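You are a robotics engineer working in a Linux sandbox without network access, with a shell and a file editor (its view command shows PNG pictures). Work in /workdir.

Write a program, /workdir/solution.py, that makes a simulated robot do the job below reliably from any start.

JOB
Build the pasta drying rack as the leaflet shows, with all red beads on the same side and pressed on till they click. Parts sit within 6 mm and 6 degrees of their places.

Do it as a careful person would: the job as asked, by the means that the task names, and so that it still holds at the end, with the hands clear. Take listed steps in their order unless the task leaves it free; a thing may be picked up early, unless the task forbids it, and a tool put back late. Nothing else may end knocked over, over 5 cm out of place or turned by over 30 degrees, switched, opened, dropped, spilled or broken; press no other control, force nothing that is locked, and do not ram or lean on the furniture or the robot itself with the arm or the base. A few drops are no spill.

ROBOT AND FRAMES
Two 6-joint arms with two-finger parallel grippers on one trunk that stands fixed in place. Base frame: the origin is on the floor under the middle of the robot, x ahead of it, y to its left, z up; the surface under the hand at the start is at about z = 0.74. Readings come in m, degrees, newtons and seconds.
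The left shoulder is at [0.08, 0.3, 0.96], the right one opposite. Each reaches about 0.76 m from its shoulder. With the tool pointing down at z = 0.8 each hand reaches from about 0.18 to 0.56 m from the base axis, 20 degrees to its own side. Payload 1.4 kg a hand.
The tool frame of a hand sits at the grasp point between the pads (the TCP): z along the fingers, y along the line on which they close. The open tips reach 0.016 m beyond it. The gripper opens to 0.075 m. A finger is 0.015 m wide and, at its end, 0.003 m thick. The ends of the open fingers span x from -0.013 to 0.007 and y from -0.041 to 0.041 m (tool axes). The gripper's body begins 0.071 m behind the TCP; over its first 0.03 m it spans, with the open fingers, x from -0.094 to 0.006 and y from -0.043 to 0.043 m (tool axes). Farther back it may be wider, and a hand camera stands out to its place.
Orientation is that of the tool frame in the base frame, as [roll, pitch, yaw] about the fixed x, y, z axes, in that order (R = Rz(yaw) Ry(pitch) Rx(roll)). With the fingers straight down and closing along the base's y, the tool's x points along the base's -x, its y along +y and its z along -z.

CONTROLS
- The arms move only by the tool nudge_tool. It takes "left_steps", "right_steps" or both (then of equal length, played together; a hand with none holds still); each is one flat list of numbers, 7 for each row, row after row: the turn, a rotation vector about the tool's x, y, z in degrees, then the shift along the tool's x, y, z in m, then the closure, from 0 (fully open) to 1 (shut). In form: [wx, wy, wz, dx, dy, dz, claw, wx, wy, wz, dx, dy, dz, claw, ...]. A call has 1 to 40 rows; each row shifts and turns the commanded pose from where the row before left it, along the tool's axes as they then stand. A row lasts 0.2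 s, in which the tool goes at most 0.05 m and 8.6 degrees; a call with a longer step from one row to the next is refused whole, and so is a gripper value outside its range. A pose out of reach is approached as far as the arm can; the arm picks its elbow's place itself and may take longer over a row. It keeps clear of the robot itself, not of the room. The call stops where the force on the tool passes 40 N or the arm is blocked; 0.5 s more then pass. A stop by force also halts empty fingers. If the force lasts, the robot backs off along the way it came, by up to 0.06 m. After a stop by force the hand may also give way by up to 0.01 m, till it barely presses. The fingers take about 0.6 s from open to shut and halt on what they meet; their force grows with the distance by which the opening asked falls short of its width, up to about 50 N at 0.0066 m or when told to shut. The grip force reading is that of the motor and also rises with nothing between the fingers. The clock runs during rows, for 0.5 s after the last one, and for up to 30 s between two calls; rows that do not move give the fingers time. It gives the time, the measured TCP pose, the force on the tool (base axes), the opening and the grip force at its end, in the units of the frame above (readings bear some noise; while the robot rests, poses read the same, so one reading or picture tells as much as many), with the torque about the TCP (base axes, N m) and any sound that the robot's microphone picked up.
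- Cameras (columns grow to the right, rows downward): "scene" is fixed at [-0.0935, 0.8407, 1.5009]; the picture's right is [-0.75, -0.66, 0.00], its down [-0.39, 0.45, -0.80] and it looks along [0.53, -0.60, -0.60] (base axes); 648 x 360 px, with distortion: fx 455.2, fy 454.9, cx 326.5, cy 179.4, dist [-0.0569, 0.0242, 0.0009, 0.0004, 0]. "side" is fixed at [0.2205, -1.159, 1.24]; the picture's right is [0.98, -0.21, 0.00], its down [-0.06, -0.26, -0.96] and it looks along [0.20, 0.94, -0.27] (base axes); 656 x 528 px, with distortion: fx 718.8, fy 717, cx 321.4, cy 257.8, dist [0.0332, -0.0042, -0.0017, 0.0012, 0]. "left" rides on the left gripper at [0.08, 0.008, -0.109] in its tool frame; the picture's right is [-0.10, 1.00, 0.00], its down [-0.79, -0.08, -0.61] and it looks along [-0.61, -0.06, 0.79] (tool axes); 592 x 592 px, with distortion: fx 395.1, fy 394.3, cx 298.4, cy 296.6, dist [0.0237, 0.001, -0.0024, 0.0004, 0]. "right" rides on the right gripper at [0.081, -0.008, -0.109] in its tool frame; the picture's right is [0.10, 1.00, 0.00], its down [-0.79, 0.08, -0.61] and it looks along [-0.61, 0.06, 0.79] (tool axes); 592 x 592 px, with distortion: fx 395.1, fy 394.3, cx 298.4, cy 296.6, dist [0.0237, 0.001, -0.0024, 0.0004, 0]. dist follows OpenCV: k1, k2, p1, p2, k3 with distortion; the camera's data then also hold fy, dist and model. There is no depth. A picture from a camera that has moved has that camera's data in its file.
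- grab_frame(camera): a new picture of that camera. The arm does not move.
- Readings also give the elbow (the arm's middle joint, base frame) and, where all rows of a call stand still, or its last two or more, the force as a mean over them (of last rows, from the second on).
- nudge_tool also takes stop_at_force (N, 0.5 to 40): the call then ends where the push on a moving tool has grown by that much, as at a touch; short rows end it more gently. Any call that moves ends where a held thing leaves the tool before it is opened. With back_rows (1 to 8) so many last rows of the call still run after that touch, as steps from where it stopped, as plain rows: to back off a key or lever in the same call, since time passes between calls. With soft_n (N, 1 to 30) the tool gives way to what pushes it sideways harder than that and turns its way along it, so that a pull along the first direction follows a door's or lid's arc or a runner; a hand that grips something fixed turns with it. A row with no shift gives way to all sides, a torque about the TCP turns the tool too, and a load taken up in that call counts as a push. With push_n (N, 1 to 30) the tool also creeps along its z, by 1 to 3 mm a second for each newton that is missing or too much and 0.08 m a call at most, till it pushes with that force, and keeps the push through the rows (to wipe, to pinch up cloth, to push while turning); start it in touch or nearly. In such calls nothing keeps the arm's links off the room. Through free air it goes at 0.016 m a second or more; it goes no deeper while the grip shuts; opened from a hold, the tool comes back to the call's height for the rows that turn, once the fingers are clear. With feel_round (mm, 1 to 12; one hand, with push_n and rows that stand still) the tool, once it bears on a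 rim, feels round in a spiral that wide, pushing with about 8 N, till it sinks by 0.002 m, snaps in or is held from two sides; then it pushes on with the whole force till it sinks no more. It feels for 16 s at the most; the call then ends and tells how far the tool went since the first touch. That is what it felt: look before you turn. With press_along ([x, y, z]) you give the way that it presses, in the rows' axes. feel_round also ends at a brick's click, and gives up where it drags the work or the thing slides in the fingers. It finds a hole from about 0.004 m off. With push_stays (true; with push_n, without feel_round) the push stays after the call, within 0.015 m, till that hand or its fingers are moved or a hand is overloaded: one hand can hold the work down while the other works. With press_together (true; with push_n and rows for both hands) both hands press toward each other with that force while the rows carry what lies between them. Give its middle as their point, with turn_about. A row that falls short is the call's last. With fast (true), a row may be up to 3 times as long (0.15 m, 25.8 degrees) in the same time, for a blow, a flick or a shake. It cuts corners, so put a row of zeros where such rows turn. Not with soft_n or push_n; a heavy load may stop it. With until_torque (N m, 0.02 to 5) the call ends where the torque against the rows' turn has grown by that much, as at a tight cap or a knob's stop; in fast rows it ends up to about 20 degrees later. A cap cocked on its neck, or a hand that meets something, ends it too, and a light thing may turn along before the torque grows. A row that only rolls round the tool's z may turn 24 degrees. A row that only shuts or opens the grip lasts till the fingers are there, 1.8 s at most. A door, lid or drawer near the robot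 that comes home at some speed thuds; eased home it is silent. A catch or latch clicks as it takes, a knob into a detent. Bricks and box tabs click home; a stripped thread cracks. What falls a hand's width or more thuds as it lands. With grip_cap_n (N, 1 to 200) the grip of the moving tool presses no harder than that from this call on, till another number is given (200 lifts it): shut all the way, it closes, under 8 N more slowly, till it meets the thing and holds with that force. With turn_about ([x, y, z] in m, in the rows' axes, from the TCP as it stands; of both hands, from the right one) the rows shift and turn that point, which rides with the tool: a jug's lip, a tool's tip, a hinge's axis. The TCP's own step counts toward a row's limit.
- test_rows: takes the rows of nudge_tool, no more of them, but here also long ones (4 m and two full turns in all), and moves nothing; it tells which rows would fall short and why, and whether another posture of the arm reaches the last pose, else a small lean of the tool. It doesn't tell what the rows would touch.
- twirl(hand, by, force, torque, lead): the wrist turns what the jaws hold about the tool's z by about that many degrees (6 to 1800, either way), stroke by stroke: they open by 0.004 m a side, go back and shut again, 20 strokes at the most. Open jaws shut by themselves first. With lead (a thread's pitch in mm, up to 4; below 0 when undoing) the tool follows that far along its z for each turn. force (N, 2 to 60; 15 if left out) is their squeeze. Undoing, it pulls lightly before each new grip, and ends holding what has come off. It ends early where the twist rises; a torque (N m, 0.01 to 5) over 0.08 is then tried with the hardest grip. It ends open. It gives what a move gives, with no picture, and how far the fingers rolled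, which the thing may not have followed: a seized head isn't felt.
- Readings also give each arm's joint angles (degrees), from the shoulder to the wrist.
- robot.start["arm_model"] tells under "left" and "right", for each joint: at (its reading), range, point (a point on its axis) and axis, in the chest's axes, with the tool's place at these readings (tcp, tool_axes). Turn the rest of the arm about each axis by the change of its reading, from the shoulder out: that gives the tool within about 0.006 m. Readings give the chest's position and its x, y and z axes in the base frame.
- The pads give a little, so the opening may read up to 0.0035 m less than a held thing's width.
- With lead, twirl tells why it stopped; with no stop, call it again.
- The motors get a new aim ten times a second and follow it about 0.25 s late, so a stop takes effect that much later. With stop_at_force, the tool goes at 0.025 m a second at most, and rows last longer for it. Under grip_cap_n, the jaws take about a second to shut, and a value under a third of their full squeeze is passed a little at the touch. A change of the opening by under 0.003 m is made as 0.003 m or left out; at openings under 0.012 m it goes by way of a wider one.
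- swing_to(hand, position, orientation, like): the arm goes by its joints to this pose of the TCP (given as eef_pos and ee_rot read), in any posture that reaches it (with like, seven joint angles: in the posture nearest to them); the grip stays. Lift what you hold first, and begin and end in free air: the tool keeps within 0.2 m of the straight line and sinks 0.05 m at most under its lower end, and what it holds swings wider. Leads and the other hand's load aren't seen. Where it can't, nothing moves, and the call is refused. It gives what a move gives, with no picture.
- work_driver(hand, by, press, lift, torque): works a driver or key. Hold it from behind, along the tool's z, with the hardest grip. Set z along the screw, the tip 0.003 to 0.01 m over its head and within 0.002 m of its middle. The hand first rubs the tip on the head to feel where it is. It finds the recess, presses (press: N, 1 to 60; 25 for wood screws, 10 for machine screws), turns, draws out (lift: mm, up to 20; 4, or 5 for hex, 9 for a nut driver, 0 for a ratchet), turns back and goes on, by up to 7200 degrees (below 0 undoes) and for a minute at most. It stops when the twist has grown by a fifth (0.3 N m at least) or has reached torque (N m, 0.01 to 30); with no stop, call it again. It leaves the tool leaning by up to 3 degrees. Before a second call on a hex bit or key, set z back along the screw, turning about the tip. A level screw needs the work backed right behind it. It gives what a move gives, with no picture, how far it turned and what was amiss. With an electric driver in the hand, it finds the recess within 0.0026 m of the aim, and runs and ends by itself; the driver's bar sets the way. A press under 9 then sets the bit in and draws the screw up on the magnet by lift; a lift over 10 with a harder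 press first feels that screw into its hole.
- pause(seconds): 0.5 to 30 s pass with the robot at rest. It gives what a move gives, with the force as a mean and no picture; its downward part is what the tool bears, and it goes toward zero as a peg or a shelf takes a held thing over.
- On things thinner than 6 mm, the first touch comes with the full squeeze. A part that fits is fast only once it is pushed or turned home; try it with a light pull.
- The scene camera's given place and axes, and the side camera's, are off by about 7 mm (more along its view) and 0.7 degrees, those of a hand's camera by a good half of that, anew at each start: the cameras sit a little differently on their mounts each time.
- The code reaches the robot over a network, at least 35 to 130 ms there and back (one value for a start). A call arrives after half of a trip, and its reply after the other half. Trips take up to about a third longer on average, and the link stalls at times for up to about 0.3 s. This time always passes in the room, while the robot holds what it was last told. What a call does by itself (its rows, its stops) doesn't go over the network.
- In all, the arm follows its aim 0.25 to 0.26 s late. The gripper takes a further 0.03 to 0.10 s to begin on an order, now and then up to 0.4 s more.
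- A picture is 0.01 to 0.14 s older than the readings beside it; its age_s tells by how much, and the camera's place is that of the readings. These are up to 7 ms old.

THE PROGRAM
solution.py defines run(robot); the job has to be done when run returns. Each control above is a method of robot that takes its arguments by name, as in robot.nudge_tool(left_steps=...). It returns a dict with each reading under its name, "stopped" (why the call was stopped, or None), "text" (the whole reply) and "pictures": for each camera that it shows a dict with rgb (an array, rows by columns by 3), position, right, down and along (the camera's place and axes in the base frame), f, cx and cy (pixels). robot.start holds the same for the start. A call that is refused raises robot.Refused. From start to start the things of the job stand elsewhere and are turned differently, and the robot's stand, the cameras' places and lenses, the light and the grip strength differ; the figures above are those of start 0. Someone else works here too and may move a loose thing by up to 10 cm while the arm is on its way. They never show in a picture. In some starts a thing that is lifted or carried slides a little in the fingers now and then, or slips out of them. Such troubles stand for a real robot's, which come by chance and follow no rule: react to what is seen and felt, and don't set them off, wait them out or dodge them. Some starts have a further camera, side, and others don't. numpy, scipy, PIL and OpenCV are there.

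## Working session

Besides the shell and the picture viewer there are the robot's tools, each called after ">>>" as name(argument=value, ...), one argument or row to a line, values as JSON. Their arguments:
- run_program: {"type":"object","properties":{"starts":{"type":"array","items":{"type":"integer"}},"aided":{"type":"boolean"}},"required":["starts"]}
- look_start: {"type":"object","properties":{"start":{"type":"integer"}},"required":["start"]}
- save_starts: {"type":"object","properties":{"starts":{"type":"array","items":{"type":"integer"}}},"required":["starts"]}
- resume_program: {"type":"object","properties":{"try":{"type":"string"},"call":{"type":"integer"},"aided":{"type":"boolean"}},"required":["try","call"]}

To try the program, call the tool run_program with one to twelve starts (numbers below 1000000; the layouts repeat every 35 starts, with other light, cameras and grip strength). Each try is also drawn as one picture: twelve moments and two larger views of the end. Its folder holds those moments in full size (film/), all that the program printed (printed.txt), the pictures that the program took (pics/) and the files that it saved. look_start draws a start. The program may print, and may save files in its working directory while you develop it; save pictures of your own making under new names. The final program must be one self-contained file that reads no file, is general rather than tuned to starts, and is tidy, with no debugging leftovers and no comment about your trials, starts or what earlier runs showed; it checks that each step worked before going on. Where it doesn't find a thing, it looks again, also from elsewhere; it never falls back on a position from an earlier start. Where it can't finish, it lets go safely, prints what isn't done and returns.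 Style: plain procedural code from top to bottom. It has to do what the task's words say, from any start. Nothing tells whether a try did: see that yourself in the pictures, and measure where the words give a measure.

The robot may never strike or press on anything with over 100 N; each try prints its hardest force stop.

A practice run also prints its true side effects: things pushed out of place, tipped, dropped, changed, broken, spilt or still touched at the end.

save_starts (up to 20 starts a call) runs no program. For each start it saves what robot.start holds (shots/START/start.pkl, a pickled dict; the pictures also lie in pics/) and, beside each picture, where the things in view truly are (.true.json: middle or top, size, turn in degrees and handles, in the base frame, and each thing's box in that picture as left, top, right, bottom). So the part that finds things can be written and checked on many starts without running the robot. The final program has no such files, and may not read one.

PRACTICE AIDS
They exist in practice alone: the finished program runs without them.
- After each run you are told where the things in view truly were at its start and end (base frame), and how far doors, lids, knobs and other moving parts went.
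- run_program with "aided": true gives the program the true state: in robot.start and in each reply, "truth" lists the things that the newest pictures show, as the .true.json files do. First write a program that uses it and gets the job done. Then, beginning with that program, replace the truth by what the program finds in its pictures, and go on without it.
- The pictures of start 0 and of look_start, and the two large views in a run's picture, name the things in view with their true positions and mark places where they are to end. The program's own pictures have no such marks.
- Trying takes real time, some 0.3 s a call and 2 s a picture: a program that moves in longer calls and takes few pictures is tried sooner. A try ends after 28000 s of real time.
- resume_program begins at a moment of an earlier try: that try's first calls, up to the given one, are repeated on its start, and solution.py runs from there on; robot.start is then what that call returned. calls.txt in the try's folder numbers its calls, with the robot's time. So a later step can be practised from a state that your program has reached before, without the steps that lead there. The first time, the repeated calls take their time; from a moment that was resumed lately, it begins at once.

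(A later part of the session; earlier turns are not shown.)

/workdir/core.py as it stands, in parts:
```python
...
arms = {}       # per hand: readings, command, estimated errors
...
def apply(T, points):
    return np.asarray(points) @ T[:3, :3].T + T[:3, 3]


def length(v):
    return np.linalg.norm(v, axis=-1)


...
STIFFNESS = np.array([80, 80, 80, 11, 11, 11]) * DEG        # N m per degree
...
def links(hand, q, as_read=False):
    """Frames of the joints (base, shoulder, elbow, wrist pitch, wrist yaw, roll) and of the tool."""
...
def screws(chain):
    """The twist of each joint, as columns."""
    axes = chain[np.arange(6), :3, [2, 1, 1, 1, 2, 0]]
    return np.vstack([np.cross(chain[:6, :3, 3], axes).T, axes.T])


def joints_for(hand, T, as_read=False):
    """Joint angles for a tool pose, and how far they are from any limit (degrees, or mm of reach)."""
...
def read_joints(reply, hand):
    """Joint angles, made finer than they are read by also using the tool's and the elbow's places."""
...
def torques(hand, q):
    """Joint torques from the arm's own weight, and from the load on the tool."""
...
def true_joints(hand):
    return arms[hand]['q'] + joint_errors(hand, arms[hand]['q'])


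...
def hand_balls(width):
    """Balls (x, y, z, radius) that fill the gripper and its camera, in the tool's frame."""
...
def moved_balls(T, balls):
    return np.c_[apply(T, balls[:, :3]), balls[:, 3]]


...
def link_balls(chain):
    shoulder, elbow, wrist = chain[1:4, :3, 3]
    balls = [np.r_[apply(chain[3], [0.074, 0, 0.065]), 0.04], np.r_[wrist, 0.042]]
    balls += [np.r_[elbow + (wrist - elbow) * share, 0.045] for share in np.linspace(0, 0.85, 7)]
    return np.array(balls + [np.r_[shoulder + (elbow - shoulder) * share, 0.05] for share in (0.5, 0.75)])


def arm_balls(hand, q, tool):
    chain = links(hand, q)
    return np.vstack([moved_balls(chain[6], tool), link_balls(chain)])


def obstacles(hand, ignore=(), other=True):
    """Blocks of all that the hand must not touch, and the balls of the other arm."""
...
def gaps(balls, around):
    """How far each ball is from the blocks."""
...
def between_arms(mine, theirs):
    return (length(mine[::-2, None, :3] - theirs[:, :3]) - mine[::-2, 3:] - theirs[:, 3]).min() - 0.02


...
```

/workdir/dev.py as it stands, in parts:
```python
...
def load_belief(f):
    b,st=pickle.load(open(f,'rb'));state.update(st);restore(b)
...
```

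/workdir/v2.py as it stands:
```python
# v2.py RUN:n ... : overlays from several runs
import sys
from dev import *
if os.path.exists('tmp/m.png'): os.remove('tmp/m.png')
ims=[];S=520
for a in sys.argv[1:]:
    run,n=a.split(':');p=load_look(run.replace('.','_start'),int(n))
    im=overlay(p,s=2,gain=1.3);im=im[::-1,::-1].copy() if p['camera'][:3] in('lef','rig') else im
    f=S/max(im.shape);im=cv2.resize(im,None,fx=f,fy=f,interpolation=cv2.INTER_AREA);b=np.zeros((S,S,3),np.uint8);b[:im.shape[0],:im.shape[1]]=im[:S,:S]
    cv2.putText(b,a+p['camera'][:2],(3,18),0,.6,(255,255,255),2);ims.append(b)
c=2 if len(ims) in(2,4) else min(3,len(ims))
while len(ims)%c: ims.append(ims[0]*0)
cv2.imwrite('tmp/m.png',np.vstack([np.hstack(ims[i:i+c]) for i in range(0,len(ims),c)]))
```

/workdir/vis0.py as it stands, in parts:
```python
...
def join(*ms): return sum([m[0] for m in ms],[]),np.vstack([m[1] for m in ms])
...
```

```bash
cd /workdir; awk '$1>=690 && $1<=765' runs/051_start164/out.txt | grep -v "doubt\|>>" | cut -c1-150 | head -50; echo ...; awk '$1>=1385 && $1<=1500' runs/051_start164/out.txt | grep -v "doubt\|>>" | cut -c1-150 | head -40
```

```text
691   look rl rod1:0.78/59,0.69/67 d0.1/0.2 foot:0.87/839,0.88/641 d0.5/0.0 upright1:0.86/124,0.87/272 d0.1/0.3
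691   surprise 2.3
694   look rl rod1:0.83/59,0.51/66 d0.2/0.0 foot:0.86/841,0.89/649 d0.1/0.0 upright1:0.83/130,0.87/274 d0.1/0.1
694   surprise 0.2
696   pushed [ 5.  -0.3 -1.2 -0.3  0.4 -0.3]
698   look rl rod1:0.90/55,0.73/70 d0.4/0.2 foot:0.87/853,0.87/644 d0.2/0.0 upright1:0.84/129,0.84/274 d0.1/1.4
698   seen [ 2.6 -0.8 -0.8 -0.3  0.3 -0.3] aim [-3.1 -1.9  3.   1.  -1.  -0.6]
701   look rl rod1:0.87/56,0.63/71 d0.7/0.2 foot:0.87/844,0.87/646 d0.3/0.0 upright1:0.85/130,0.85/276 d0.1/0.1
701   seen [ 3.2 -0.9 -1.2  0.2  0.3 -0.4]
704   wide upright 1 1 0.38 0.73
704   look rl rod1:0.82/55,0.83/65 d0.7/0.3 foot:0.81/842,0.86/738 d0.7/0.1 upright1:0.71/129,0.87/282 d0.2/1.5
704   surprise 1.6
707   look rl rod1:0.86/60,0.75/64 d0.3/0.1 foot:0.84/838,0.83/706 d0.1/0.0 upright1:0.81/119,0.88/279 d0.1/0.5
707   surprise 0.5
709   pushed [ 2.5 -3.4 -2.3 -0.1  0.6 -0.4]
711   look rl rod1:0.88/53,0.42/69 d0.5/0.3 foot:0.86/852,0.89/699 d0.4/0.0 upright1:0.80/128,0.88/281 d0.1/1.2
711   seen [ 2.1 -0.7 -3.5 -0.2  0.9 -0.3] aim [-2.6 -2.1  4.1  0.9 -1.  -0.5]
716   look rl rod1:0.89/58,0.44/40 d0.3/0.3 foot:0.88/845,0.78/245 d0.4/0.1 upright1:0.79/119,0.74/208 d0.0/0.3
716   surprise 3.3
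719   look rl rod1:0.87/58,0.51/42 d0.2/0.4 foot:0.87/844,0.80/241 d0.2/0.1 upright1:0.79/131,0.76/203 d0.0/0.2
719   surprise 2.1
722   look rl rod1:0.86/60,0.43/42 d0.1/0.4 foot:0.88/848,0.82/241 d0.1/0.0 upright1:0.79/133,0.79/204 d0.0/0.1
724   surprise 2.5
726   pushed [ 1.1 -3.2 -5.  -0.2  1.3 -0.4]
728   look rl rod1:0.86/52,0.73/50 d0.1/0.2 foot:0.87/849,0.86/305 d0.4/0.1 upright1:0.84/136,0.88/243 d0.1/0.5
728   seen [ 1.9 -1.  -5.8 -0.4  1.5 -0.2] aim [-0.5 -3.   5.   0.8 -1.  -0.5]
731   look rl rod1:0.85/56,0.70/22 d0.1/0.1 foot:0.84/848,0.90/272 d0.2/0.1 upright1:0.78/143,0.89/237 d0.0/0.5
731   surprise 2.4
734   look rl rod1:0.81/52,0.74/38 d0.3/0.3 foot:0.76/854,0.74/276 d1.1/0.0 upright1:0.79/143,0.70/228 d0.1/0.6
734   surprise 0.7
736   pushed [ 3.8 -1.5 -2.8  0.1  0.7 -0.2]
738   look rl rod1:0.83/53,0.72/31 d0.2/0.2 foot:0.88/839,0.89/268 d1.1/0.0 upright1:0.79/143,0.87/235 d0.1/1.0
738   seen [ 2.8 -0.6 -2.   0.2  0.4 -0. ] aim [-2.  -3.7  4.8  0.8 -1.  -0.6]
743   wide upright 1 1 0.58 0.74
743   look rl rod1:0.76/53,0.66/39 d0.4/0.1 foot:0.86/856,0.72/309 d0.3/0.0 upright1:0.77/140,0.72/301 d0.0/0.8
743   surprise 0.9
746   look rl rod1:0.75/54,0.53/42 d0.1/0.1 foot:0.88/851,0.74/310 d0.3/0.1 upright1:0.78/133,0.73/300 d0.0/0.1
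746   surprise 0.7
748   pushed [ 2.  -2.1 -4.6 -0.2  1.1 -0.3]
750   look rl rod1:0.79/52,0.78/40 d0.2/0.0 foot:0.88/860,0.77/248 d0.4/0.1 upright1:0.77/139,0.77/239 d0.1/0.6
750   seen [ 3.3  0.5 -3.7 -0.2  1.   0.1] aim [-0.7 -4.4  5.   0.7 -1.  -0.5]
753   look rl rod1:0.75/55,0.58/43 d0.0/0.1 foot:0.87/845,0.74/307 d0.2/0.0 upright1:0.80/132,0.74/296 d0.0/0.3
753   surprise 1.6
756   look rl rod1:0.73/55,0.62/42 d0.0/0.0 foot:0.87/862,0.74/307 d0.2/0.0 upright1:0.77/143,0.74/295 d0.0/0.1
756   surprise 0.8
759   look rl rod1:0.79/53,0.64/40 d0.1/0.2 foot:0.87/851,0.73/313 d0.1/0.0 upright1:0.78/138,0.72/299 d0.0/0.1
759   surprise 1.0
761   pushed [ 1.4 -3.2 -4.1 -0.   0.9 -0.4]
763   look rl rod1:0.83/54,0.81/42 d0.2/0.4 foot:0.86/855,0.74/308 d0.2/0.0 upright1:0.78/135,0.73/295 d0.1/0.5
763   seen [ 2.6 -0.9 -2.2 -0.   0.6 -0.1] aim [-1.8 -5.   5.   0.5 -1.  -0.6]
...
1408   look r foot:0.82/650 d0.2/0.0 rod3:0.87/40 d0.9/0.2
1432 TROUBLE the fingers do not get round the rod 3
1432 CK trouble t=2760 cpu=433
1437   look r foot:0.87/784 d0.8/0.3 upright0:0.82/242 d0.1/0.4
1438 home 5 5 1 1
1438 choose 2.87 8
1439 choose 2.36 99
1442   look r foot:0.84/764 d0.7/0.2 rod3:0.86/31 d0.5/0.2
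1444   look r foot:0.84/739 d0.4/0.1 rod3:0.86/39 d0.1/0.0
1470   look r foot:0.83/649 d0.3/0.0 rod3:0.86/45 d0.8/0.2
1494 TROUBLE the fingers do not get round the rod 3
1494 CK trouble t=2860 cpu=442
1499   look r foot:0.84/671 d0.5/0.1 upright0:0.86/233 d0.0/0.1
1500 home 4 5 1 1
1500 choose 2.89 8
```

```bash
cd /workdir; for a in "152 575 586" "157 610 620" "163 550 561" "153 810 830"; do set -- $a; echo == $1; awk -v a=$2 -v b=$3 '$1>=a && $1<=b' runs/051_start$1/out.txt | grep -v "doubt\|>> stops" | cut -c1-170; done
```

```text
== 152
575   look rl rod5:0.69/70,0.75/23 d0.2/0.2 foot:0.78/684,0.82/652 d0.1/0.0 upright0:0.36/31,0.87/225 d0.0/0.1
575   surprise 1.2
578   look rl rod5:0.74/69,0.71/23 d0.2/0.1 foot:0.79/684,0.81/656 d0.3/0.1 upright0:0.46/30,0.85/225 d0.1/0.1
578   surprise 0.3
580   pushed [ 7.4  0.6 -0.2  0.  -0.   0.1]
582   look rl rod5:0.71/71,0.71/23 d0.1/0.1 foot:0.86/717,0.81/653 d0.3/0.1 upright0:0.56/34,0.86/223 d0.0/0.6
582   seen [ 8.9  0.5  0.3  0.  -0.1 -0. ] aim [ 1.1 -3.1  0.6 -0.3 -0.1 -0.2]
585   look rl rod5:0.76/70,0.75/35 d0.3/0.9 foot:0.78/739,0.83/644 d1.0/0.3 upright0:0.47/38,0.88/218 d0.0/0.6
585   at 240 [-13.6  -0.3  -0.8   0.    0.2  -0.2]
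585 TROUBLE the rod 5 is stuck
585 CK trouble t=1336 cpu=272
== 157
611   pushed [ 4.4 -1.  -4.7 -0.1  0.9 -0.3]
613   look rl rod0:0.77/56,0.73/68 d0.6/0.8 foot:0.79/660,0.82/547 d1.0/0.1 upright1:0.62/32,0.86/105 d0.1/1.2
613   seen [ 2.3 -0.3 -0.   0.1 -0.1 -0. ] aim [ 2.  -0.7  2.1 -0.1 -0.3  0. ]
616   look rl rod0:0.78/55,0.83/67 d0.4/1.9 foot:0.73/670,0.82/537 d1.0/0.0 upright1:0.82/34,0.87/112 d0.1/1.3
616   seen [14.   0.4  1.3  0.2 -0.4  0.2]
619   look rl rod0:0.80/56,0.64/86 d0.1/1.5 foot:0.80/672,0.82/524 d1.2/0.1 upright1:0.76/36,0.82/96 d0.1/1.0
619   at 241 [-13.2   0.2  -0.1  -0.3   0.1   0. ]
619 TROUBLE the rod 0 is stuck
619 CK trouble t=1395 cpu=279
== 163
550   surprise 0.8
553   look rl rod5:0.66/51,0.91/113 d0.1/0.1 foot:0.67/760,0.77/133 d0.1/0.0 upright0:0.79/37,0.77/133 d0.0/0.1
553   surprise 0.4
555   pushed [ 9.   0.3  0.6  0.1  0.1 -0.1]
557   look rl rod5:0.72/55,0.93/70 d0.7/0.4 foot:0.85/814,0.83/168 d0.5/0.2 upright0:0.80/41,0.78/131 d0.0/0.2
557   seen [12.  -0.2  0.9  0.2 -0.2 -0.1] aim [ 2.4 -1.3  2.  -0.4 -0.3 -0. ]
560   look rl rod5:0.81/52,0.94/96 d0.3/1.0 foot:0.68/820,0.84/177 d3.0/0.6 upright0:0.69/43,0.79/138 d0.0/0.4
560   at 240 [-16.4   0.2  -0.5   0.2   0.1  -0. ]
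560 TROUBLE the rod 5 is stuck
560 CK trouble t=1287 cpu=261
== 153
813   wide bead 3 1 0.55 0.88
813   look rl bead3:0.00/0,0.88/43 d0.7/5.1 foot:0.93/384,0.77/614 d0.2/0.0 rod1:0.82/23,0.00/0 d0.3/0.1 upright0:0.91/210,0.61/83 d0.1/0.1 upright1:0.00/0,0.73/310 d0.1/
813   surprise 0.7
815   pushed [ 8.1 -0.1 -0.5 -0.   0.3 -0.2]
817   look rl bead3:0.00/0,0.80/44 d0.1/0.2 foot:0.95/385,0.75/599 d0.2/0.0 rod1:0.82/23,0.00/0 d0.3/0.0 upright0:0.94/210,0.57/98 d0.1/0.1 upright1:0.00/0,0.74/294 d0.1/
817   seen [ 8.4 -0.3 -0.4  0.1  0.2 -0.1] aim [ 2.5  0.4  1.2  0.2 -0.3 -0.1]
826 press False 33 7 [-3.8  0.3 -0.2] [3.4 2.5 0. ]
827 TROUBLE the bead 3 does not click
827 CK trouble t=1887 cpu=340
```

```bash
cd /workdir; cat > t19.py <<'E'
import glob,re,sys,collections
import numpy as np
for run in sorted(sum((glob.glob('runs/%s_*'%a) for a in sys.argv[1:]),[])):
    out=[];cur=None
    for l in open(run+'/out.txt'):
        w=l.split()
        if 'STEP' in l and ('fit_rod' in l or 'fit_bead' in l): cur=[0,0];out.append((w[3][4],cur));k=0
        elif cur is not None:
            if w[1]=='pushed': cur[k]+=1
            if w[1]=='at' and w[2] in('30','188'): k=1
    print(run[5:],' '.join('%d/%d'%tuple(c) if t=='r' else 'b%d'%c[0] for t,c in out))
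E
python t19.py 044 049 051 | awk 'NF>3'; python - <<'E'
from dev import *
R=pickle.load(open('runs/051_start164/rows.pkl','rb'))
load_belief('runs/051_start164/ck_1432.pkl');print(arms['right']['errors'],arms['right']['extra'],arms['right']['trim'])
last=None
for n,k,r,c in R:
    if 1395<=n<=1432 and k!='grab_frame':
        q=read_joints(r,'right');print(n,q.round(2),(joints_for('right',c['right'],True)[0]-q).round(1),(np.array(r['right_eef_pos'])*1000),r['right_ft_force'])
E
```

```text
044_start103 1/1 1/1 1/1 1/1 1/1 1/1 b1 b1 b1 b1 b1 b1
044_start121 1/1 1/1 1/1 2/1 1/1 1/1 b1 b1 b1 b1 b2 b1
044_start124 1/1 1/1 1/1 1/1 1/1 1/1 b1 b1 b1 b1 b1 b1
044_start52 1/1 1/1 1/1 1/1 1/2 1/1 b1 b1 b1 b1 b1 b1
044_start56 1/1 1/1 1/1 1/1 1/1 1/1 b4 b1 b1 b1 b1 b1
044_start60 1/1 1/1 1/1 1/1 1/1 1/1 b1 b2 b1 b1 b1 b1
044_start64 1/1 2/1 1/1 1/1 1/1 1/1 b1 b1 b1 b1 b2 b1
044_start67 1/1 1/1 1/1 1/3 1/1 1/1 b1 b1 b1 b1 b1 b1
044_start98 2/1 1/1 1/1 2/1 1/1 1/1 b1 b1 b1 b1 b1 b1
049_start140 1/1 2/1 1/1 1/4 1/3 1/1 b1 b1 b1 b1 b2 b1
049_start141 1/1 1/1 3/1 1/1 1/1 1/1 b1 b1 b1 b1 b1 b1
049_start142 5/1 1/1 2/1 1/1 1/1 1/1 b1 b1 b1 b1 b1 b1
049_start144 3/1 1/1 1/1 1/1 1/1 1/1 b1 b1 b1 b1 b1 b1
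049_start145 1/1 2/1 1/1 1/1 1/1 1/1 b1 b1 b2 b1 b1 b1
049_start146 2/1 2/1 1/1 1/1 1/1 1/2 b1 b1 b1 b1 b1 b1
049_start147 1/1 1/1 1/1 1/1 1/3 1/1 b3 b1 b1 b1 b1 b1
049_start148 1/2 1/2 1/1 1/1 1/1 1/1 b3 b1 b2 b2 b1 b1
049_start150 1/1 1/1 1/1 1/1 1/1 2/1 b1 b1 b3 b1 b1 b1
049_start151 2/2 1/1 1/1 1/1 1/1 2/1 b1 b1 b1 b1 b1 b1
051_start152 1/1 1/1 1/1 2/1 1/1 1/1 b2 b1 b1 b1 b1 b1
051_start153 1/1 1/1 1/1 1/1 1/1 1/1 b1 b1 b1 b2 b2 b1
051_start154 2/1 1/2 2/1 1/1 3/1 1/1 b1 b6 b3 b1 b1 b1
051_start155 1/1 1/2 1/1 1/1 3/1 1/1 b1 b1 b1 b1 b3 b1
051_start156 1/1 1/1 1/1 1/1 1/1 1/1 b1 b1 b2 b3 b1 b1
051_start157 1/4 1/1 1/1 1/1 1/1 1/1 b2 b6 b1 b2 b1 b1
051_start159 4/1 1/1 1/1 1/1 1/1 1/1 b1 b1 b1 b2 b1 b1
051_start160 1/1 1/1 1/1 2/1 1/1 1/1 b1 b1 b1 b1 b1 b1
051_start161 1/1 1/1 1/1 1/1 1/1 1/1 b1 b2 b1 b1 b1 b1
051_start162 1/1 1/1 1/2 1/1 2/1 1/1 b3 b2 b1 b1 b1 b1
051_start163 2/1 1/1 1/1 2/1 1/1 1/1 b1 b1 b1 b1 b1 b2
051_start164 1/1 2/1 1/1 2/8 1/24 1/1 b2 b1 b1 b1 b1 b1
[-0.    0.14  0.02  1.28 -0.99 -4.16 -0.    0.04  0.03  0.03  0.04  0.    0.04  0.34] [[ 0.2   0.   -0.29  0.81  0.13 -0.28]
 [-0.17  0.51 -0.41 -0.15  0.26  0.56]] [ 0.    0.05  0.   -1.02  0.    0.7 ]
1395 [  9.88  40.51 109.58 -61.25  60.52 -86.9 ] [ 0.1  2.8 -1.4 -4.3 -0.6  3.5] [590.2 -82.7 979.9] [-4.8, -1.6, 1.8]
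1396 [  9.84  40.34 109.57 -58.53  59.59 -87.6 ] [ 0.   0.  -0.1 -1.6 -0.7  1.4] [592.6 -84.8 972.9] [0.5, 0.4, -1.8]
1397 [  9.71  40.31 109.57 -58.53  59.83 -88.59] [ 0.1 -0.1 -0.1 -3.1 -0.2  1.7] [592.5 -85.4 973.9] [0.7, 0.5, -1.0]
1398 [  9.79  40.3  109.55 -58.53  59.75 -88.68] [-0.1 -0.1 -0.1 -3.   0.1  2.6] [592.4 -84.7 974.2] [1.1, -0.2, -1.2]
1399 [  9.86  40.31 109.56 -58.55  59.7  -88.68] [-0.1 -0.1 -0.1 -2.9  0.1  2.5] [592.2 -84.4 974.3] [3.2, 0.6, -1.5]
1400 [  9.84  40.31 109.53 -58.54  59.79 -88.67] [ 0.  -0.1 -0.1 -2.9  0.   2.5] [592.2 -84.4 974.4] [0.5, -0.2, -0.7]
1401 [  9.85  40.31 109.53 -58.59  59.79 -88.7 ] [-0.  -0.1 -0.1 -2.8  0.1  2.5] [592.1 -84.3 974.5] [0.8, 0.4, -1.1]
1402 [  9.89  40.31 109.52 -58.58  59.77 -88.7 ] [-0.  -0.1 -0.1 -2.8  0.1  2.5] [592.1 -84.  974.6] [0.7, -0.2, -0.8]
1403 [  9.88  40.22 109.58 -58.56  59.86 -88.68] [ 0.  -0.  -0.2 -2.8  0.1  2.5] [591.9 -83.9 974.7] [-0.7, -1.4, -1.1]
1404 [  9.89  40.2  109.6  -58.49  59.89 -88.72] [-0.  -0.1 -0.1 -1.1  0.1  2.5] [591.7 -83.7 974.6] [0.7, -0.6, -1.3]
1405 [  9.9   40.19 109.57 -58.53  59.86 -88.73] [-0.  -0.1 -0.1 -2.7  0.2  2.5] [591.8 -83.7 975.1] [1.2, 0.7, -1.2]
1406 [  9.89  40.12 109.62 -58.15  59.84 -88.78] [ 0.  -0.1 -0.2 -1.4  0.1  2.5] [591.8 -83.8 974.1] [1.9, 0.5, -2.1]
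1407 [  9.94  40.17 109.56 -58.12  59.8  -88.7 ] [-0.  -0.2 -0.  -3.8  0.2  2.7] [591.8 -83.3 973.9] [1.0, 0.2, -1.5]
1409 [  9.99  40.13 109.58 -58.09  59.28 -88.7 ] [-0.1 -0.  -0.2 -3.4  0.7  2.6] [592.9 -83.9 973.9] [1.8, -0.4, -2.2]
1410 [  9.98  40.14 109.53 -58.06  59.34 -88.69] [ 0.  -0.1 -0.1 -3.3  0.1  2.5] [592.9 -83.8 974. ] [0.8, -0.8, -1.9]
1411 [  9.98  40.12 109.54 -58.07  59.34 -88.72] [-0.  -0.1 -0.1 -3.2  0.2  2.6] [592.9 -83.8 974.2] [-0.2, 0.0, -1.8]
1412 [  9.98  40.12 109.53 -58.08  59.34 -88.72] [ 0.  -0.1 -0.1 -3.2  0.2  2.5] [592.9 -83.9 974.3] [0.8, 0.1, -0.6]
1413 [  9.97  40.1  109.56 -58.09  59.36 -88.72] [ 0.  -0.1 -0.2 -3.1  0.2  2.5] [592.7 -84.  974.4] [1.0, -0.1, -1.1]
1414 [  9.97  40.1  109.55 -58.09  59.37 -88.72] [ 0.  -0.1 -0.1 -3.1  0.2  2.5] [592.7 -84.  974.5] [2.2, 0.3, -1.6]
1415 [  9.98  40.09 109.55 -58.1   59.37 -88.71] [-0.  -0.1 -0.1 -3.1  0.2  2.5] [592.6 -83.9 974.6] [0.5, -0.2, -1.2]
1416 [  9.93  40.08 109.55 -58.1   59.39 -88.71] [ 0.  -0.1 -0.1 -3.1  0.2  2.5] [592.7 -84.3 974.7] [1.0, 0.3, -1.3]
1417 [  9.94  40.08 109.54 -58.1   59.39 -88.71] [-0.  -0.1 -0.1 -3.   0.2  2.5] [592.7 -84.2 974.8] [0.1, -0.6, -1.5]
1418 [  9.94  40.07 109.54 -58.1   59.39 -88.7 ] [-0.  -0.1 -0.1 -3.   0.2  2.5] [592.7 -84.2 974.9] [1.0, 0.8, -1.7]
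1419 [  9.96  40.07 109.5  -58.12  59.38 -88.73] [-0.  -0.1 -0.1 -3.   0.2  2.5] [592.8 -84.  975.3] [1.4, 0.6, -1.6]
1420 [ 10.    40.05 109.5  -58.13  59.36 -88.71] [-0.  -0.1 -0.1 -2.9  0.2  2.4] [592.7 -83.6 975.4] [-0.2, -0.2, -1.2]
1421 [ 10.    40.05 109.48 -58.13  59.4  -88.71] [-0.  -0.1 -0.1 -2.8  0.1  2.2] [592.7 -83.5 975.5] [-0.1, -0.8, -0.6]
1422 [ 10.02  40.07 109.45 -58.11  59.38 -88.71] [-0.  -0.1 -0.1 -2.8  0.2  2.2] [592.9 -83.3 975.5] [0.6, 0.4, -1.1]
1423 [ 10.04  40.05 109.45 -58.12  59.29 -88.7 ] [-0.  -0.1 -0.1 -2.7  0.3  2.2] [593.  -83.2 975.7] [1.0, 0.4, -0.8]
1424 [ 10.03  40.06 109.46 -58.12  59.29 -88.7 ] [ 0.  -0.1 -0.1 -1.   0.2  2.2] [593.  -83.4 975.6] [1.8, 0.9, -1.1]
1425 [ 10.03  40.04 109.41 -57.62  59.29 -88.8 ] [ 0.  -0.1 -0.1 -1.5  0.1  2.3] [593.1 -83.4 974.5] [1.8, 0.4, -0.7]
1426 [  9.98  40.04 109.46 -57.33  59.31 -89.29] [ 0.  -0.1 -0.2 -3.3  0.1  1.2] [593.  -83.9 973.6] [0.3, 0.1, -1.8]
1427 [  9.98  40.02 109.42 -57.26  59.31 -89.4 ] [ 0.  -0.1 -0.1 -3.4  0.   2.5] [593.1 -83.9 973.9] [0.8, -0.1, -1.3]
1428 [  9.99  40.02 109.37 -57.24  59.32 -89.38] [-0.  -0.1 -0.1 -3.3 -0.   2.5] [593.1 -83.8 974.1] [-0.2, 0.7, -0.6]
1429 [  9.98  40.01 109.37 -57.25  59.33 -89.38] [ 0.  -0.1 -0.1 -3.2  0.   2.4] [593.1 -83.9 974.3] [1.7, -0.5, -1.5]
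1430 [  9.98  40.   109.37 -57.26  59.33 -89.42] [ 0.  -0.1 -0.1 -3.2 -0.   2.5] [593.1 -83.9 974.4] [1.2, 0.7, -2.2]
1431 [  9.98  39.99 109.37 -57.26  59.33 -89.41] [-0.  -0.1 -0.1 -3.1  0.   2.4] [593.1 -83.9 974.5] [1.2, 0.3, -1.6]
1432 [  9.98  39.98 109.38 -57.27  59.3  -89.41] [ 0.  -0.1 -0.1 -3.1  0.   2.4] [593.1 -84.  974.6] [0.8, 0.1, -1.1]
```

```bash
cd /workdir; python - <<'E'
from dev import *
import glob
R=pickle.load(open('runs/051_start164/rows.pkl','rb'))
load_belief('runs/051_start164/ck_1432.pkl')
q=true_joints('right');ch=links('right',q);B=moved_balls(ch[6],hand_balls(0.032));H=hand_balls(0.032)
g=gaps(B,obstacles('right',['rod 3'],False));i=np.argsort(g)[:4];print(g[i]*1000,H[i]*1000)
L=link_balls(ch);print(gaps(L,obstacles('right',[],False))*1000)
d=length(B[-1,:3]-L[:,:3])-B[-1,3]-L[:,3];print('camera to own links',d*1000,B[-1],ch[6][:3,:3])
print('other arm',between_arms(arm_balls('right',q,H),obstacles('right')['arm']))
# command - measured at rest, per joint, along the run
for a,b in((180,420),(420,640),(640,1096),(1096,1167),(1167,1930)):
    D=np.array([joints_for('right',c['right'],True)[0]-read_joints(r,'right') for n,k,r,c in R if a<n<b and k=='nudge_tool'])
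    print(a,b,np.percentile(abs(D),50,axis=0),np.percentile(abs(D),90,axis=0))
for n,k,r,c in R:
    if 688<=n<=750 and k!='grab_frame':
        q=read_joints(r,'right');print(n,q.round(1),(joints_for('right',c['right'],True)[0]-q).round(1),r['right_ft_force'])
print(sorted(n for n in (int(x.split('/')[-1][:-4]) for x in glob.glob('runs/051_start164/looks/*.pkl')) if 1380<n<1440))
E
python v2.py 051.164:1408 051.164:727 051.164:728 051.164:750; ls runs/051_start164/film
```

```text
[4.86 6.11 6.77 8.12] [[ -6.  -17.5  16.    1. ]
 [ -6.   17.5  16.    1. ]
 [-23.  -17.  -10.    1. ]
 [  6.  -17.5  16.    1. ]]
[119.71 130.96 233.35 219.2  209.25 204.   187.1  163.42 143.53 111.69 167.96]
camera to own links [ 87.83 147.71 362.58 329.25 296.37 264.09 232.59 202.14 173.15 406.91 378.11] [ 0.64 -0.23  0.97  0.02] [[ 0.93 -0.02  0.37]
 [-0.37 -0.04  0.93]
 [-0.   -1.   -0.04]]
other arm 0.2567224071373157
180 420 [0.15 1.28 0.96 0.83 0.76 0.96] [0.52 2.07 1.55 2.87 2.03 2.01]
420 640 [0.24 1.44 1.05 0.97 1.05 0.94] [0.61 2.09 1.62 2.44 1.99 1.67]
640 1096 [0.2  1.35 1.08 0.56 1.16 0.85] [0.74 1.85 1.71 1.47 2.36 1.22]
1096 1167 [0.19 0.95 1.04 1.1  0.39 1.51] [0.48 2.08 1.51 2.56 1.63 2.39]
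1167 1930 [0.06 0.12 0.13 2.8  0.19 2.24] [0.63 1.37 0.99 3.44 1.17 2.8 ]
688 [ 21.7  24.7  79.3  42.8  19.6 -57.9] [-0.1  1.4 -0.9 -1.1  1.1  1. ] [-3.7, -2.3, -0.7]
689 [ 21.9  25.1  78.8  42.9  19.7 -57.9] [-0.2  1.2 -0.7 -1.   0.9  1. ] [-4.2, -2.7, -1.6]
692 [ 21.9  25.5  78.3  43.4  20.2 -58.1] [-0.3  1.2 -0.8 -1.2  0.9  0.9] [-4.2, -1.5, -2.2]
695 [ 21.9  25.   79.2  42.4  19.9 -58. ] [-0.3  1.5 -1.3 -0.5  1.1  0.9] [-4.4, -2.5, -1.4]
696 [ 22.9  25.8  78.1  42.6  19.1 -56.8] [-0.1  1.8 -1.7 -0.5  1.3  0.9] [-4.1, -3.6, -2.2]
699 [ 22.9  26.3  77.1  43.6  19.2 -56.6] [-0.4  1.8 -1.5  0.2  2.5  1.3] [-5.3, -2.5, -2.5]
702 [ 22.   25.3  78.6  43.   19.5 -57.7] [-0.2  1.4 -1.2 -0.8  1.1  0.9] [-5.5, -3.2, -2.4]
705 [ 21.7  25.7  77.7  44.2  19.6 -58.2] [-0.3  1.1 -0.8 -0.7  1.1  0.8] [-5.2, -2.6, -2.1]
708 [ 21.7  26.   77.   45.3  19.7 -58.3] [-0.3  1.4 -1.1 -1.   1.2  0.6] [-4.1, -2.7, -2.9]
709 [ 22.7  27.2  75.2  45.4  19.  -57.4] [ 0.1  1.5 -1.2 -0.4  1.2  0.9] [-5.4, -3.1, -2.0]
712 [ 21.5  26.7  75.6  45.7  19.9 -58.6] [-0.2  1.  -0.7 -1.   1.3  1. ] [-4.9, -2.1, -2.2]
713 [ 21.6  26.9  75.3  45.7  19.8 -58.5] [-0.2  0.9 -0.4 -1.   1.3  0.9] [-4.0, -2.9, -2.7]
717 [ 21.1  27.5  74.3  47.1  21.2 -59.4] [-0.1  1.3 -1.3 -1.1  1.3  0.9] [-5.1, -2.6, -2.7]
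720 [ 21.1  27.5  74.3  46.5  21.4 -59.2] [-0.1  1.  -0.8 -1.2  1.2  0.9] [-5.9, -2.4, -2.8]
723 [ 21.2  27.6  74.1  46.5  21.3 -59.2] [-0.1  0.9 -0.6 -1.3  1.3  0.9] [-5.8, -3.2, -2.7]
725 [ 20.8  27.8  73.8  47.7  22.3 -59.9] [-0.1  1.3 -1.3 -1.6  1.2  1. ] [-4.4, -2.5, -2.6]
726 [ 21.8  28.7  72.3  47.4  21.2 -58.9] [ 0.2  1.5 -1.4 -1.5  1.6  1.3] [-6.0, -4.4, -2.9]
729 [ 20.6  28.6  72.7  47.4  23.1 -60. ] [-0.2  1.1 -0.8 -1.5  0.6  1.1] [-6.5, -2.8, -1.7]
732 [ 20.6  28.1  73.7  46.9  23.1 -60. ] [-0.2  1.7 -1.7 -0.8  1.   0.8] [-4.7, -2.5, -2.1]
735 [ 20.4  28.5  73.1  47.2  23.6 -60.1] [-0.2  1.3 -1.  -1.1  0.9  0.8] [-5.7, -2.9, -2.0]
736 [ 21.3  29.3  71.7  47.8  22.8 -59.3] [ 0.1  1.4 -0.9 -1.8  1.   1.1] [-5.2, -3.3, -2.8]
739 [ 20.4  28.   73.5  47.4  23.1 -59.9] [-0.2  1.4 -1.2 -1.3  0.9  0.9] [-4.7, -1.9, -1.4]
740 [ 20.5  28.1  73.3  47.4  23.  -59.9] [-0.3  1.3 -1.  -1.3  1.1  0.8] [-5.3, -1.5, -2.4]
744 [ 20.4  28.   73.3  47.6  22.8 -60.1] [-0.1  1.2 -1.  -1.2  1.1  0.9] [-5.0, -2.3, -2.6]
747 [ 20.6  27.5  74.   47.9  22.4 -60.1] [-0.1  1.8 -1.8 -1.5  1.4  0.9] [-6.1, -2.5, -3.2]
748 [ 21.7  28.9  72.1  47.7  21.7 -59.2] [ 0.1  1.7 -1.7 -1.3  1.5  1.2] [-5.9, -4.6, -1.9]
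[1382, 1408, 1437, 1438]
00_0s.png
01_65s.png
02_188s.png
03_287s.png
04_499s.png
05_978s.png
06_1215s.png
07_1675s.png
08_2066s.png
09_2539s.png
10_3477s.png
11_3746s.png
```

View /workdir/tmp/m.png

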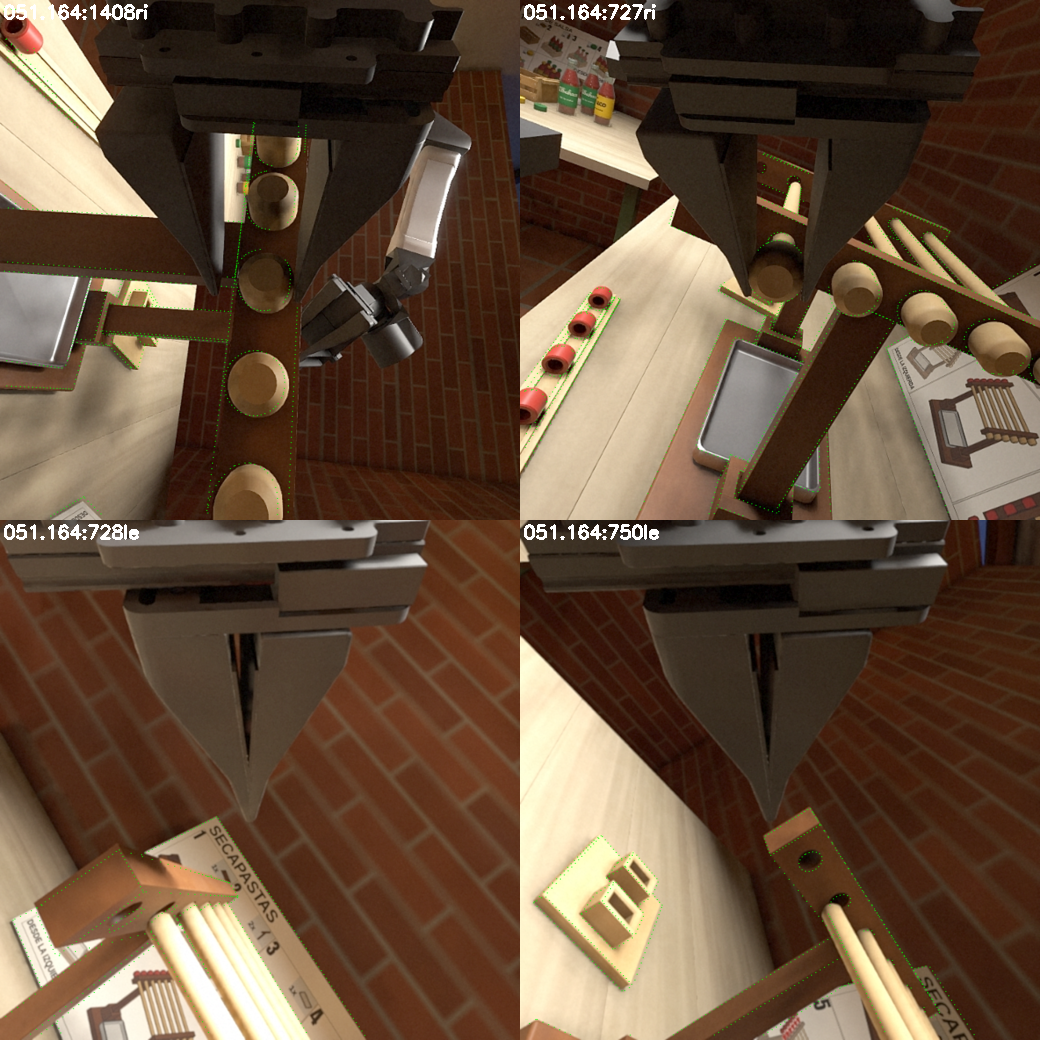

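```bash
cd /workdir; cat > t20.py <<'E'
from dev import *
import glob
load_belief('runs/051_start164/ck_1432.pkl')
for run in sorted(glob.glob('runs/051_*'))[::2]+['runs/051_start164']:
    R=[x for x in pickle.load(open(run+'/rows.pkl','rb')) if x[1]=='nudge_tool']
    for h in ('right',):
        Q=np.array([read_joints(r,h) for n,k,r,c in R]);C=np.array([joints_for(h,c[h],True)[0] for n,k,r,c in R]);N=np.array([x[0] for x in R])
        D=(C-Q)[1:];dq=np.diff(Q,axis=0);W=np.array([r[h+'_width'] for n,k,r,c in R])[1:];G=np.array([r[h+'_grasp_force'] for n,k,r,c in R])[1:]
        free=((G<15)|(W<0.005))
        TC=[];OW=[]
        for q in Q[1:]:
            ch=links(h,q,True);x,y,_=apply(ch[6],[0.088,0,-0.12]);TC.append(screws(ch).T@[0,0,-1,-y,x,0]);OW.append(torques(h,q)[0])
        TC=np.array(TC);OW=np.array(OW);o=[]
        for j in (3,4,5):
            m=free&(abs(dq[:,j])>2.5)&(abs(dq[:,j])<15)
            A=np.c_[np.sign(dq[m,j]),TC[m,j]/STIFFNESS[j],np.ones(m.sum())];s=np.linalg.lstsq(A,D[m,j],rcond=None)[0]
            o.append('j%d n%d lag %.2f camN %.2f c %.2f rms %.2f'%(j,m.sum(),*s,np.std(A@s-D[m,j])))
        print(run[-3:],' | '.join(o))
R=pickle.load(open('runs/051_start164/rows.pkl','rb'))
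for n,k,r,c in R:
    if (1372<=n<=1396 or 1433<=n<=1446 or 1500<=n<=1512) and k!='grab_frame':
        q=read_joints(r,'right');print(n,q.round(1),(joints_for('right',c['right'],True)[0]-q).round(1),r['right_ft_force'],r['right_ft_torque'])
E
python t20.py
```

```text
152 j3 n71 lag 0.77 camN 0.04 c 0.06 rms 0.39 | j4 n49 lag 0.83 camN -0.02 c 0.32 rms 0.40 | j5 n48 lag 0.89 camN -0.19 c -0.05 rms 0.25
154 j3 n57 lag 0.73 camN 0.22 c -0.07 rms 0.46 | j4 n64 lag 0.71 camN -0.09 c 0.06 rms 0.25 | j5 n35 lag 0.79 camN 0.02 c -0.03 rms 0.35
156 j3 n58 lag 0.94 camN 0.01 c -0.15 rms 0.48 | j4 n64 lag 0.65 camN 0.13 c 0.04 rms 0.32 | j5 n35 lag 0.73 camN 0.38 c -0.18 rms 0.25
159 j3 n70 lag 0.99 camN 0.17 c -0.14 rms 0.67 | j4 n58 lag 0.83 camN -0.23 c 0.14 rms 0.19 | j5 n47 lag 0.73 camN -0.00 c -0.04 rms 0.32
161 j3 n61 lag 0.85 camN -0.04 c 0.03 rms 0.36 | j4 n64 lag 0.78 camN -0.03 c 0.08 rms 0.18 | j5 n33 lag 0.86 camN -0.17 c -0.03 rms 0.21
163 j3 n67 lag 0.89 camN -0.26 c 0.13 rms 0.45 | j4 n60 lag 0.82 camN 0.10 c 0.11 rms 0.19 | j5 n42 lag 0.72 camN 0.01 c -0.05 rms 0.31
164 j3 n107 lag 1.08 camN -2.60 c -0.19 rms 0.80 | j4 n106 lag 0.81 camN -0.10 c 0.78 rms 0.64 | j5 n66 lag 0.80 camN 2.49 c 0.76 rms 0.76
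1373 [ 16.2   5.6  94.   41.3   8.6 107.6] [-0.7 -0.7 -0.4  0.5  0.9  0.9] [1.0, 0.8, -1.7] [0.02, -0.06, 0.02]
1374 [ 16.2   5.6  94.   41.3   8.6 107.6] [-0.7 -0.7 -0.4  0.5  0.8  0.9] [0.9, 0.1, -1.6] [0.02, -0.03, 0.06]
1376 [ 16.2   5.5  93.8  41.4   8.6 107.6] [-0.7 -0.6 -0.2  0.4  0.9  0.9] [1.6, 0.0, -0.8] [0.0, -0.04, 0.04]
1377 [ 16.2   5.5  93.8  41.4   8.6 107.6] [-0.7 -0.5 -0.2  0.4  0.9  0.9] [2.0, 0.6, -0.1] [0.0, -0.04, 0.07]
1378 [  0.2  26.8 113.  -35.5  56.8 -47.9] [-0.5  2.5  1.1 -4.1  1.7  0.9] [0.4, -0.8, 2.7] [0.02, 0.09, -0.11]
1379 [  2.7  36.8 116.4 -63.   68.1 -88.5] [ 0.1  2.9  0.4 -4.9  1.3  2.7] [-0.8, -1.2, 2.1] [0.01, 0.08, -0.06]
1381 [  6.6  38.4 113.5 -63.3  64.1 -87.7] [ 0.1  2.9 -1.4 -3.  -0.9  3.4] [-4.1, -1.2, 2.5] [0.01, -0.02, 0.08]
1383 [  6.6  38.2 113.5 -58.2  62.6 -89.4] [ 0.   0.1 -0.1 -2.1 -0.6  1.7] [1.0, -0.5, -1.3] [0.03, -0.03, 0.04]
1384 [  6.5  38.1 113.5 -57.9  62.9 -91. ] [ 0.1 -0.  -0.2 -4.6 -0.2  2.2] [1.1, 0.0, -1.9] [0.03, 0.06, -0.02]
1385 [  6.5  38.2 113.4 -58.7  63.2 -90.9] [ 0.  -0.2 -0.  -3.4 -0.3  2.8] [1.7, 0.4, -1.2] [-0.02, 0.01, 0.03]
1386 [  6.6  38.2 113.4 -58.8  63.1 -90.9] [-0.1 -0.1 -0.2 -3.5  0.2  3. ] [1.2, -0.2, -1.8] [-0.01, 0.01, 0.01]
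1387 [  6.6  38.2 113.4 -58.8  63.  -90.8] [-0.  -0.1 -0.1 -3.4  0.1  3. ] [1.4, 0.0, -0.9] [-0.02, 0.04, 0.04]
1388 [  6.7  38.2 113.4 -58.8  62.9 -90.8] [-0.  -0.1 -0.1 -3.3  0.1  3. ] [1.2, 0.5, -0.9] [-0.03, -0.01, 0.01]
1389 [  6.7  38.1 113.4 -58.8  62.9 -90.8] [-0.  -0.1 -0.1 -3.3  0.   3. ] [1.3, -0.3, -2.0] [-0.03, 0.0, -0.01]
1390 [  6.7  38.1 113.4 -58.8  62.9 -90.8] [ 0.  -0.1 -0.1 -3.3 -0.   3. ] [1.7, 0.5, -1.8] [-0.03, 0.02, 0.03]
1391 [  6.7  38.1 113.4 -58.8  62.9 -90.8] [ 0.  -0.1 -0.1 -3.3 -0.   3. ] [1.0, -0.3, -0.9] [-0.02, -0.04, 0.02]
1392 [  6.7  38.1 113.4 -58.8  62.9 -90.8] [-0.  -0.1 -0.1 -3.2 -0.   3. ] [0.9, 0.2, -1.1] [-0.01, 0.01, 0.03]
1393 [  6.7  38.1 113.4 -58.8  62.9 -90.8] [-0.  -0.1 -0.1 -3.2 -0.   2.9] [2.3, 0.3, -1.7] [0.01, 0.0, 0.0]
1394 [  6.7  38.1 113.4 -58.8  62.9 -90.8] [-0.  -0.1 -0.1 -3.2  0.   2.9] [2.3, 0.8, -1.7] [-0.03, 0.02, 0.02]
1395 [  9.9  40.5 109.6 -61.2  60.5 -86.9] [ 0.1  2.8 -1.4 -4.3 -0.6  3.5] [-4.8, -1.6, 1.8] [-0.01, 0.01, 0.06]
1396 [  9.8  40.3 109.6 -58.5  59.6 -87.6] [ 0.   0.  -0.1 -1.6 -0.7  1.4] [0.5, 0.4, -1.8] [0.04, -0.01, 0.02]
1433 [  9.9  40.  109.4 -57.   59.3 -90.5] [ 0.  -0.1 -0.1 -1.2 -0.   1.8] [1.1, 0.5, -1.6] [0.0, 0.0, 0.01]
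1434 [  2.3  36.8 116.7 -64.1  67.8 -87.5] [-0.5 -0.3  0.8 -5.2  1.1  4. ] [3.0, -0.1, -2.4] [-0.01, 0.03, -0.05]
1435 [  7.7   9.7 107.6  17.7  31.5  69.2] [ 0.1 -0.9 -0.9  0.8 -0.2  2.7] [0.3, -0.6, -2.5] [0.01, -0.08, 0.08]
1436 [  9.7   3.6 106.2  34.3  23.3 103.2] [-0.4 -0.8 -1.1  0.6  0.5  0.9] [-0.1, -0.9, -2.1] [0.01, -0.08, 0.07]
1439 [  9.8   3.6 106.   34.3  23.2 103.3] [-0.5 -0.7 -0.9  0.6  0.6  0.8] [1.1, -0.1, -2.6] [0.04, -0.07, 0.03]
1440 [  3.8  27.3 113.7 -35.3  54.6 -32.4] [-0.6  2.3  0.8 -3.9  1.8  0.1] [-0.7, -0.1, 2.4] [-0.02, 0.08, -0.05]
1441 [  1.9  36.6 116.2 -62.2  69.  -88.9] [-0.4  3.2  0.6 -5.8  0.9  3. ] [0.8, 0.9, 2.6] [-0.01, 0.1, -0.08]
1443 [  6.2  38.3 114.  -62.6  64.5 -87.6] [ 0.2  3.1 -2.  -3.8 -0.6  3.3] [-3.8, -0.9, 1.9] [-0.02, 0.03, 0.06]
1445 [  6.9  38.  114.  -59.3  62.2 -89.2] [-0.7  0.1 -0.1 -3.3 -0.3  1.6] [2.9, 0.0, -2.0] [0.0, 0.05, 0.05]
1446 [  6.3  38.1 113.9 -59.3  62.3 -90.5] [ 0.4 -0.2 -0.1 -3.4  0.1  1.8] [2.4, -0.6, -1.3] [0.05, 0.0, -0.04]
1501 [ 14.9  -1.6 112.8  11.7   8.  108.8] [-0.6 -1.  -0.8  0.4  0.7  1.4] [1.0, -0.5, -1.2] [0.02, -0.01, 0.06]
1502 [  4.7  25.9 116.8 -47.3  53.1 -42.2] [-0.6  2.  -0.7 -4.   1.5  0.1] [-4.8, -0.3, 0.8] [0.01, 0.1, -0.05]
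1503 [  2.   36.9 116.4 -63.5  68.7 -88.4] [-0.4  2.8 -1.  -4.8  0.8  2.5] [-2.9, 0.5, 1.0] [0.01, 0.09, -0.05]
1505 [  6.3  38.6 113.2 -63.7  64.7 -87.9] [ 0.3  2.8 -1.4 -2.6 -0.9  3.6] [-4.1, -1.0, 1.1] [-0.02, -0.08, 0.06]
1507 [  6.2  38.4 113.2 -58.3  63.5 -89.5] [ 0.   0.1 -0.1 -2.  -0.5  1.6] [0.9, -0.3, -1.7] [0.02, 0.0, 0.05]
1508 [  6.2  38.4 113.2 -58.4  63.8 -90.6] [ 0.  -0.1 -0.1 -4.  -0.2  1.7] [2.9, -0.7, -1.2] [0.04, 0.09, -0.02]
1509 [  6.2  38.4 113.2 -58.4  63.9 -90.9] [-0.  -0.1 -0.1 -3.9 -0.   3. ] [2.2, 0.3, -1.5] [-0.05, 0.04, 0.02]
1510 [  6.3  38.4 113.2 -58.4  63.9 -90.9] [-0.  -0.1 -0.1 -3.7  0.1  2.8] [1.8, -1.2, -2.1] [0.0, 0.0, 0.0]
1511 [  6.3  38.4 113.2 -58.4  63.9 -90.9] [ 0.  -0.1 -0.1 -3.7  0.1  2.8] [1.6, 0.0, -1.2] [0.01, 0.02, 0.03]
1512 [  6.3  38.4 113.2 -58.4  63.9 -90.9] [-0.  -0.1 -0.1 -3.7  0.1  2.8] [1.8, -0.2, -1.3] [0.01, 0.03, 0.01]
```

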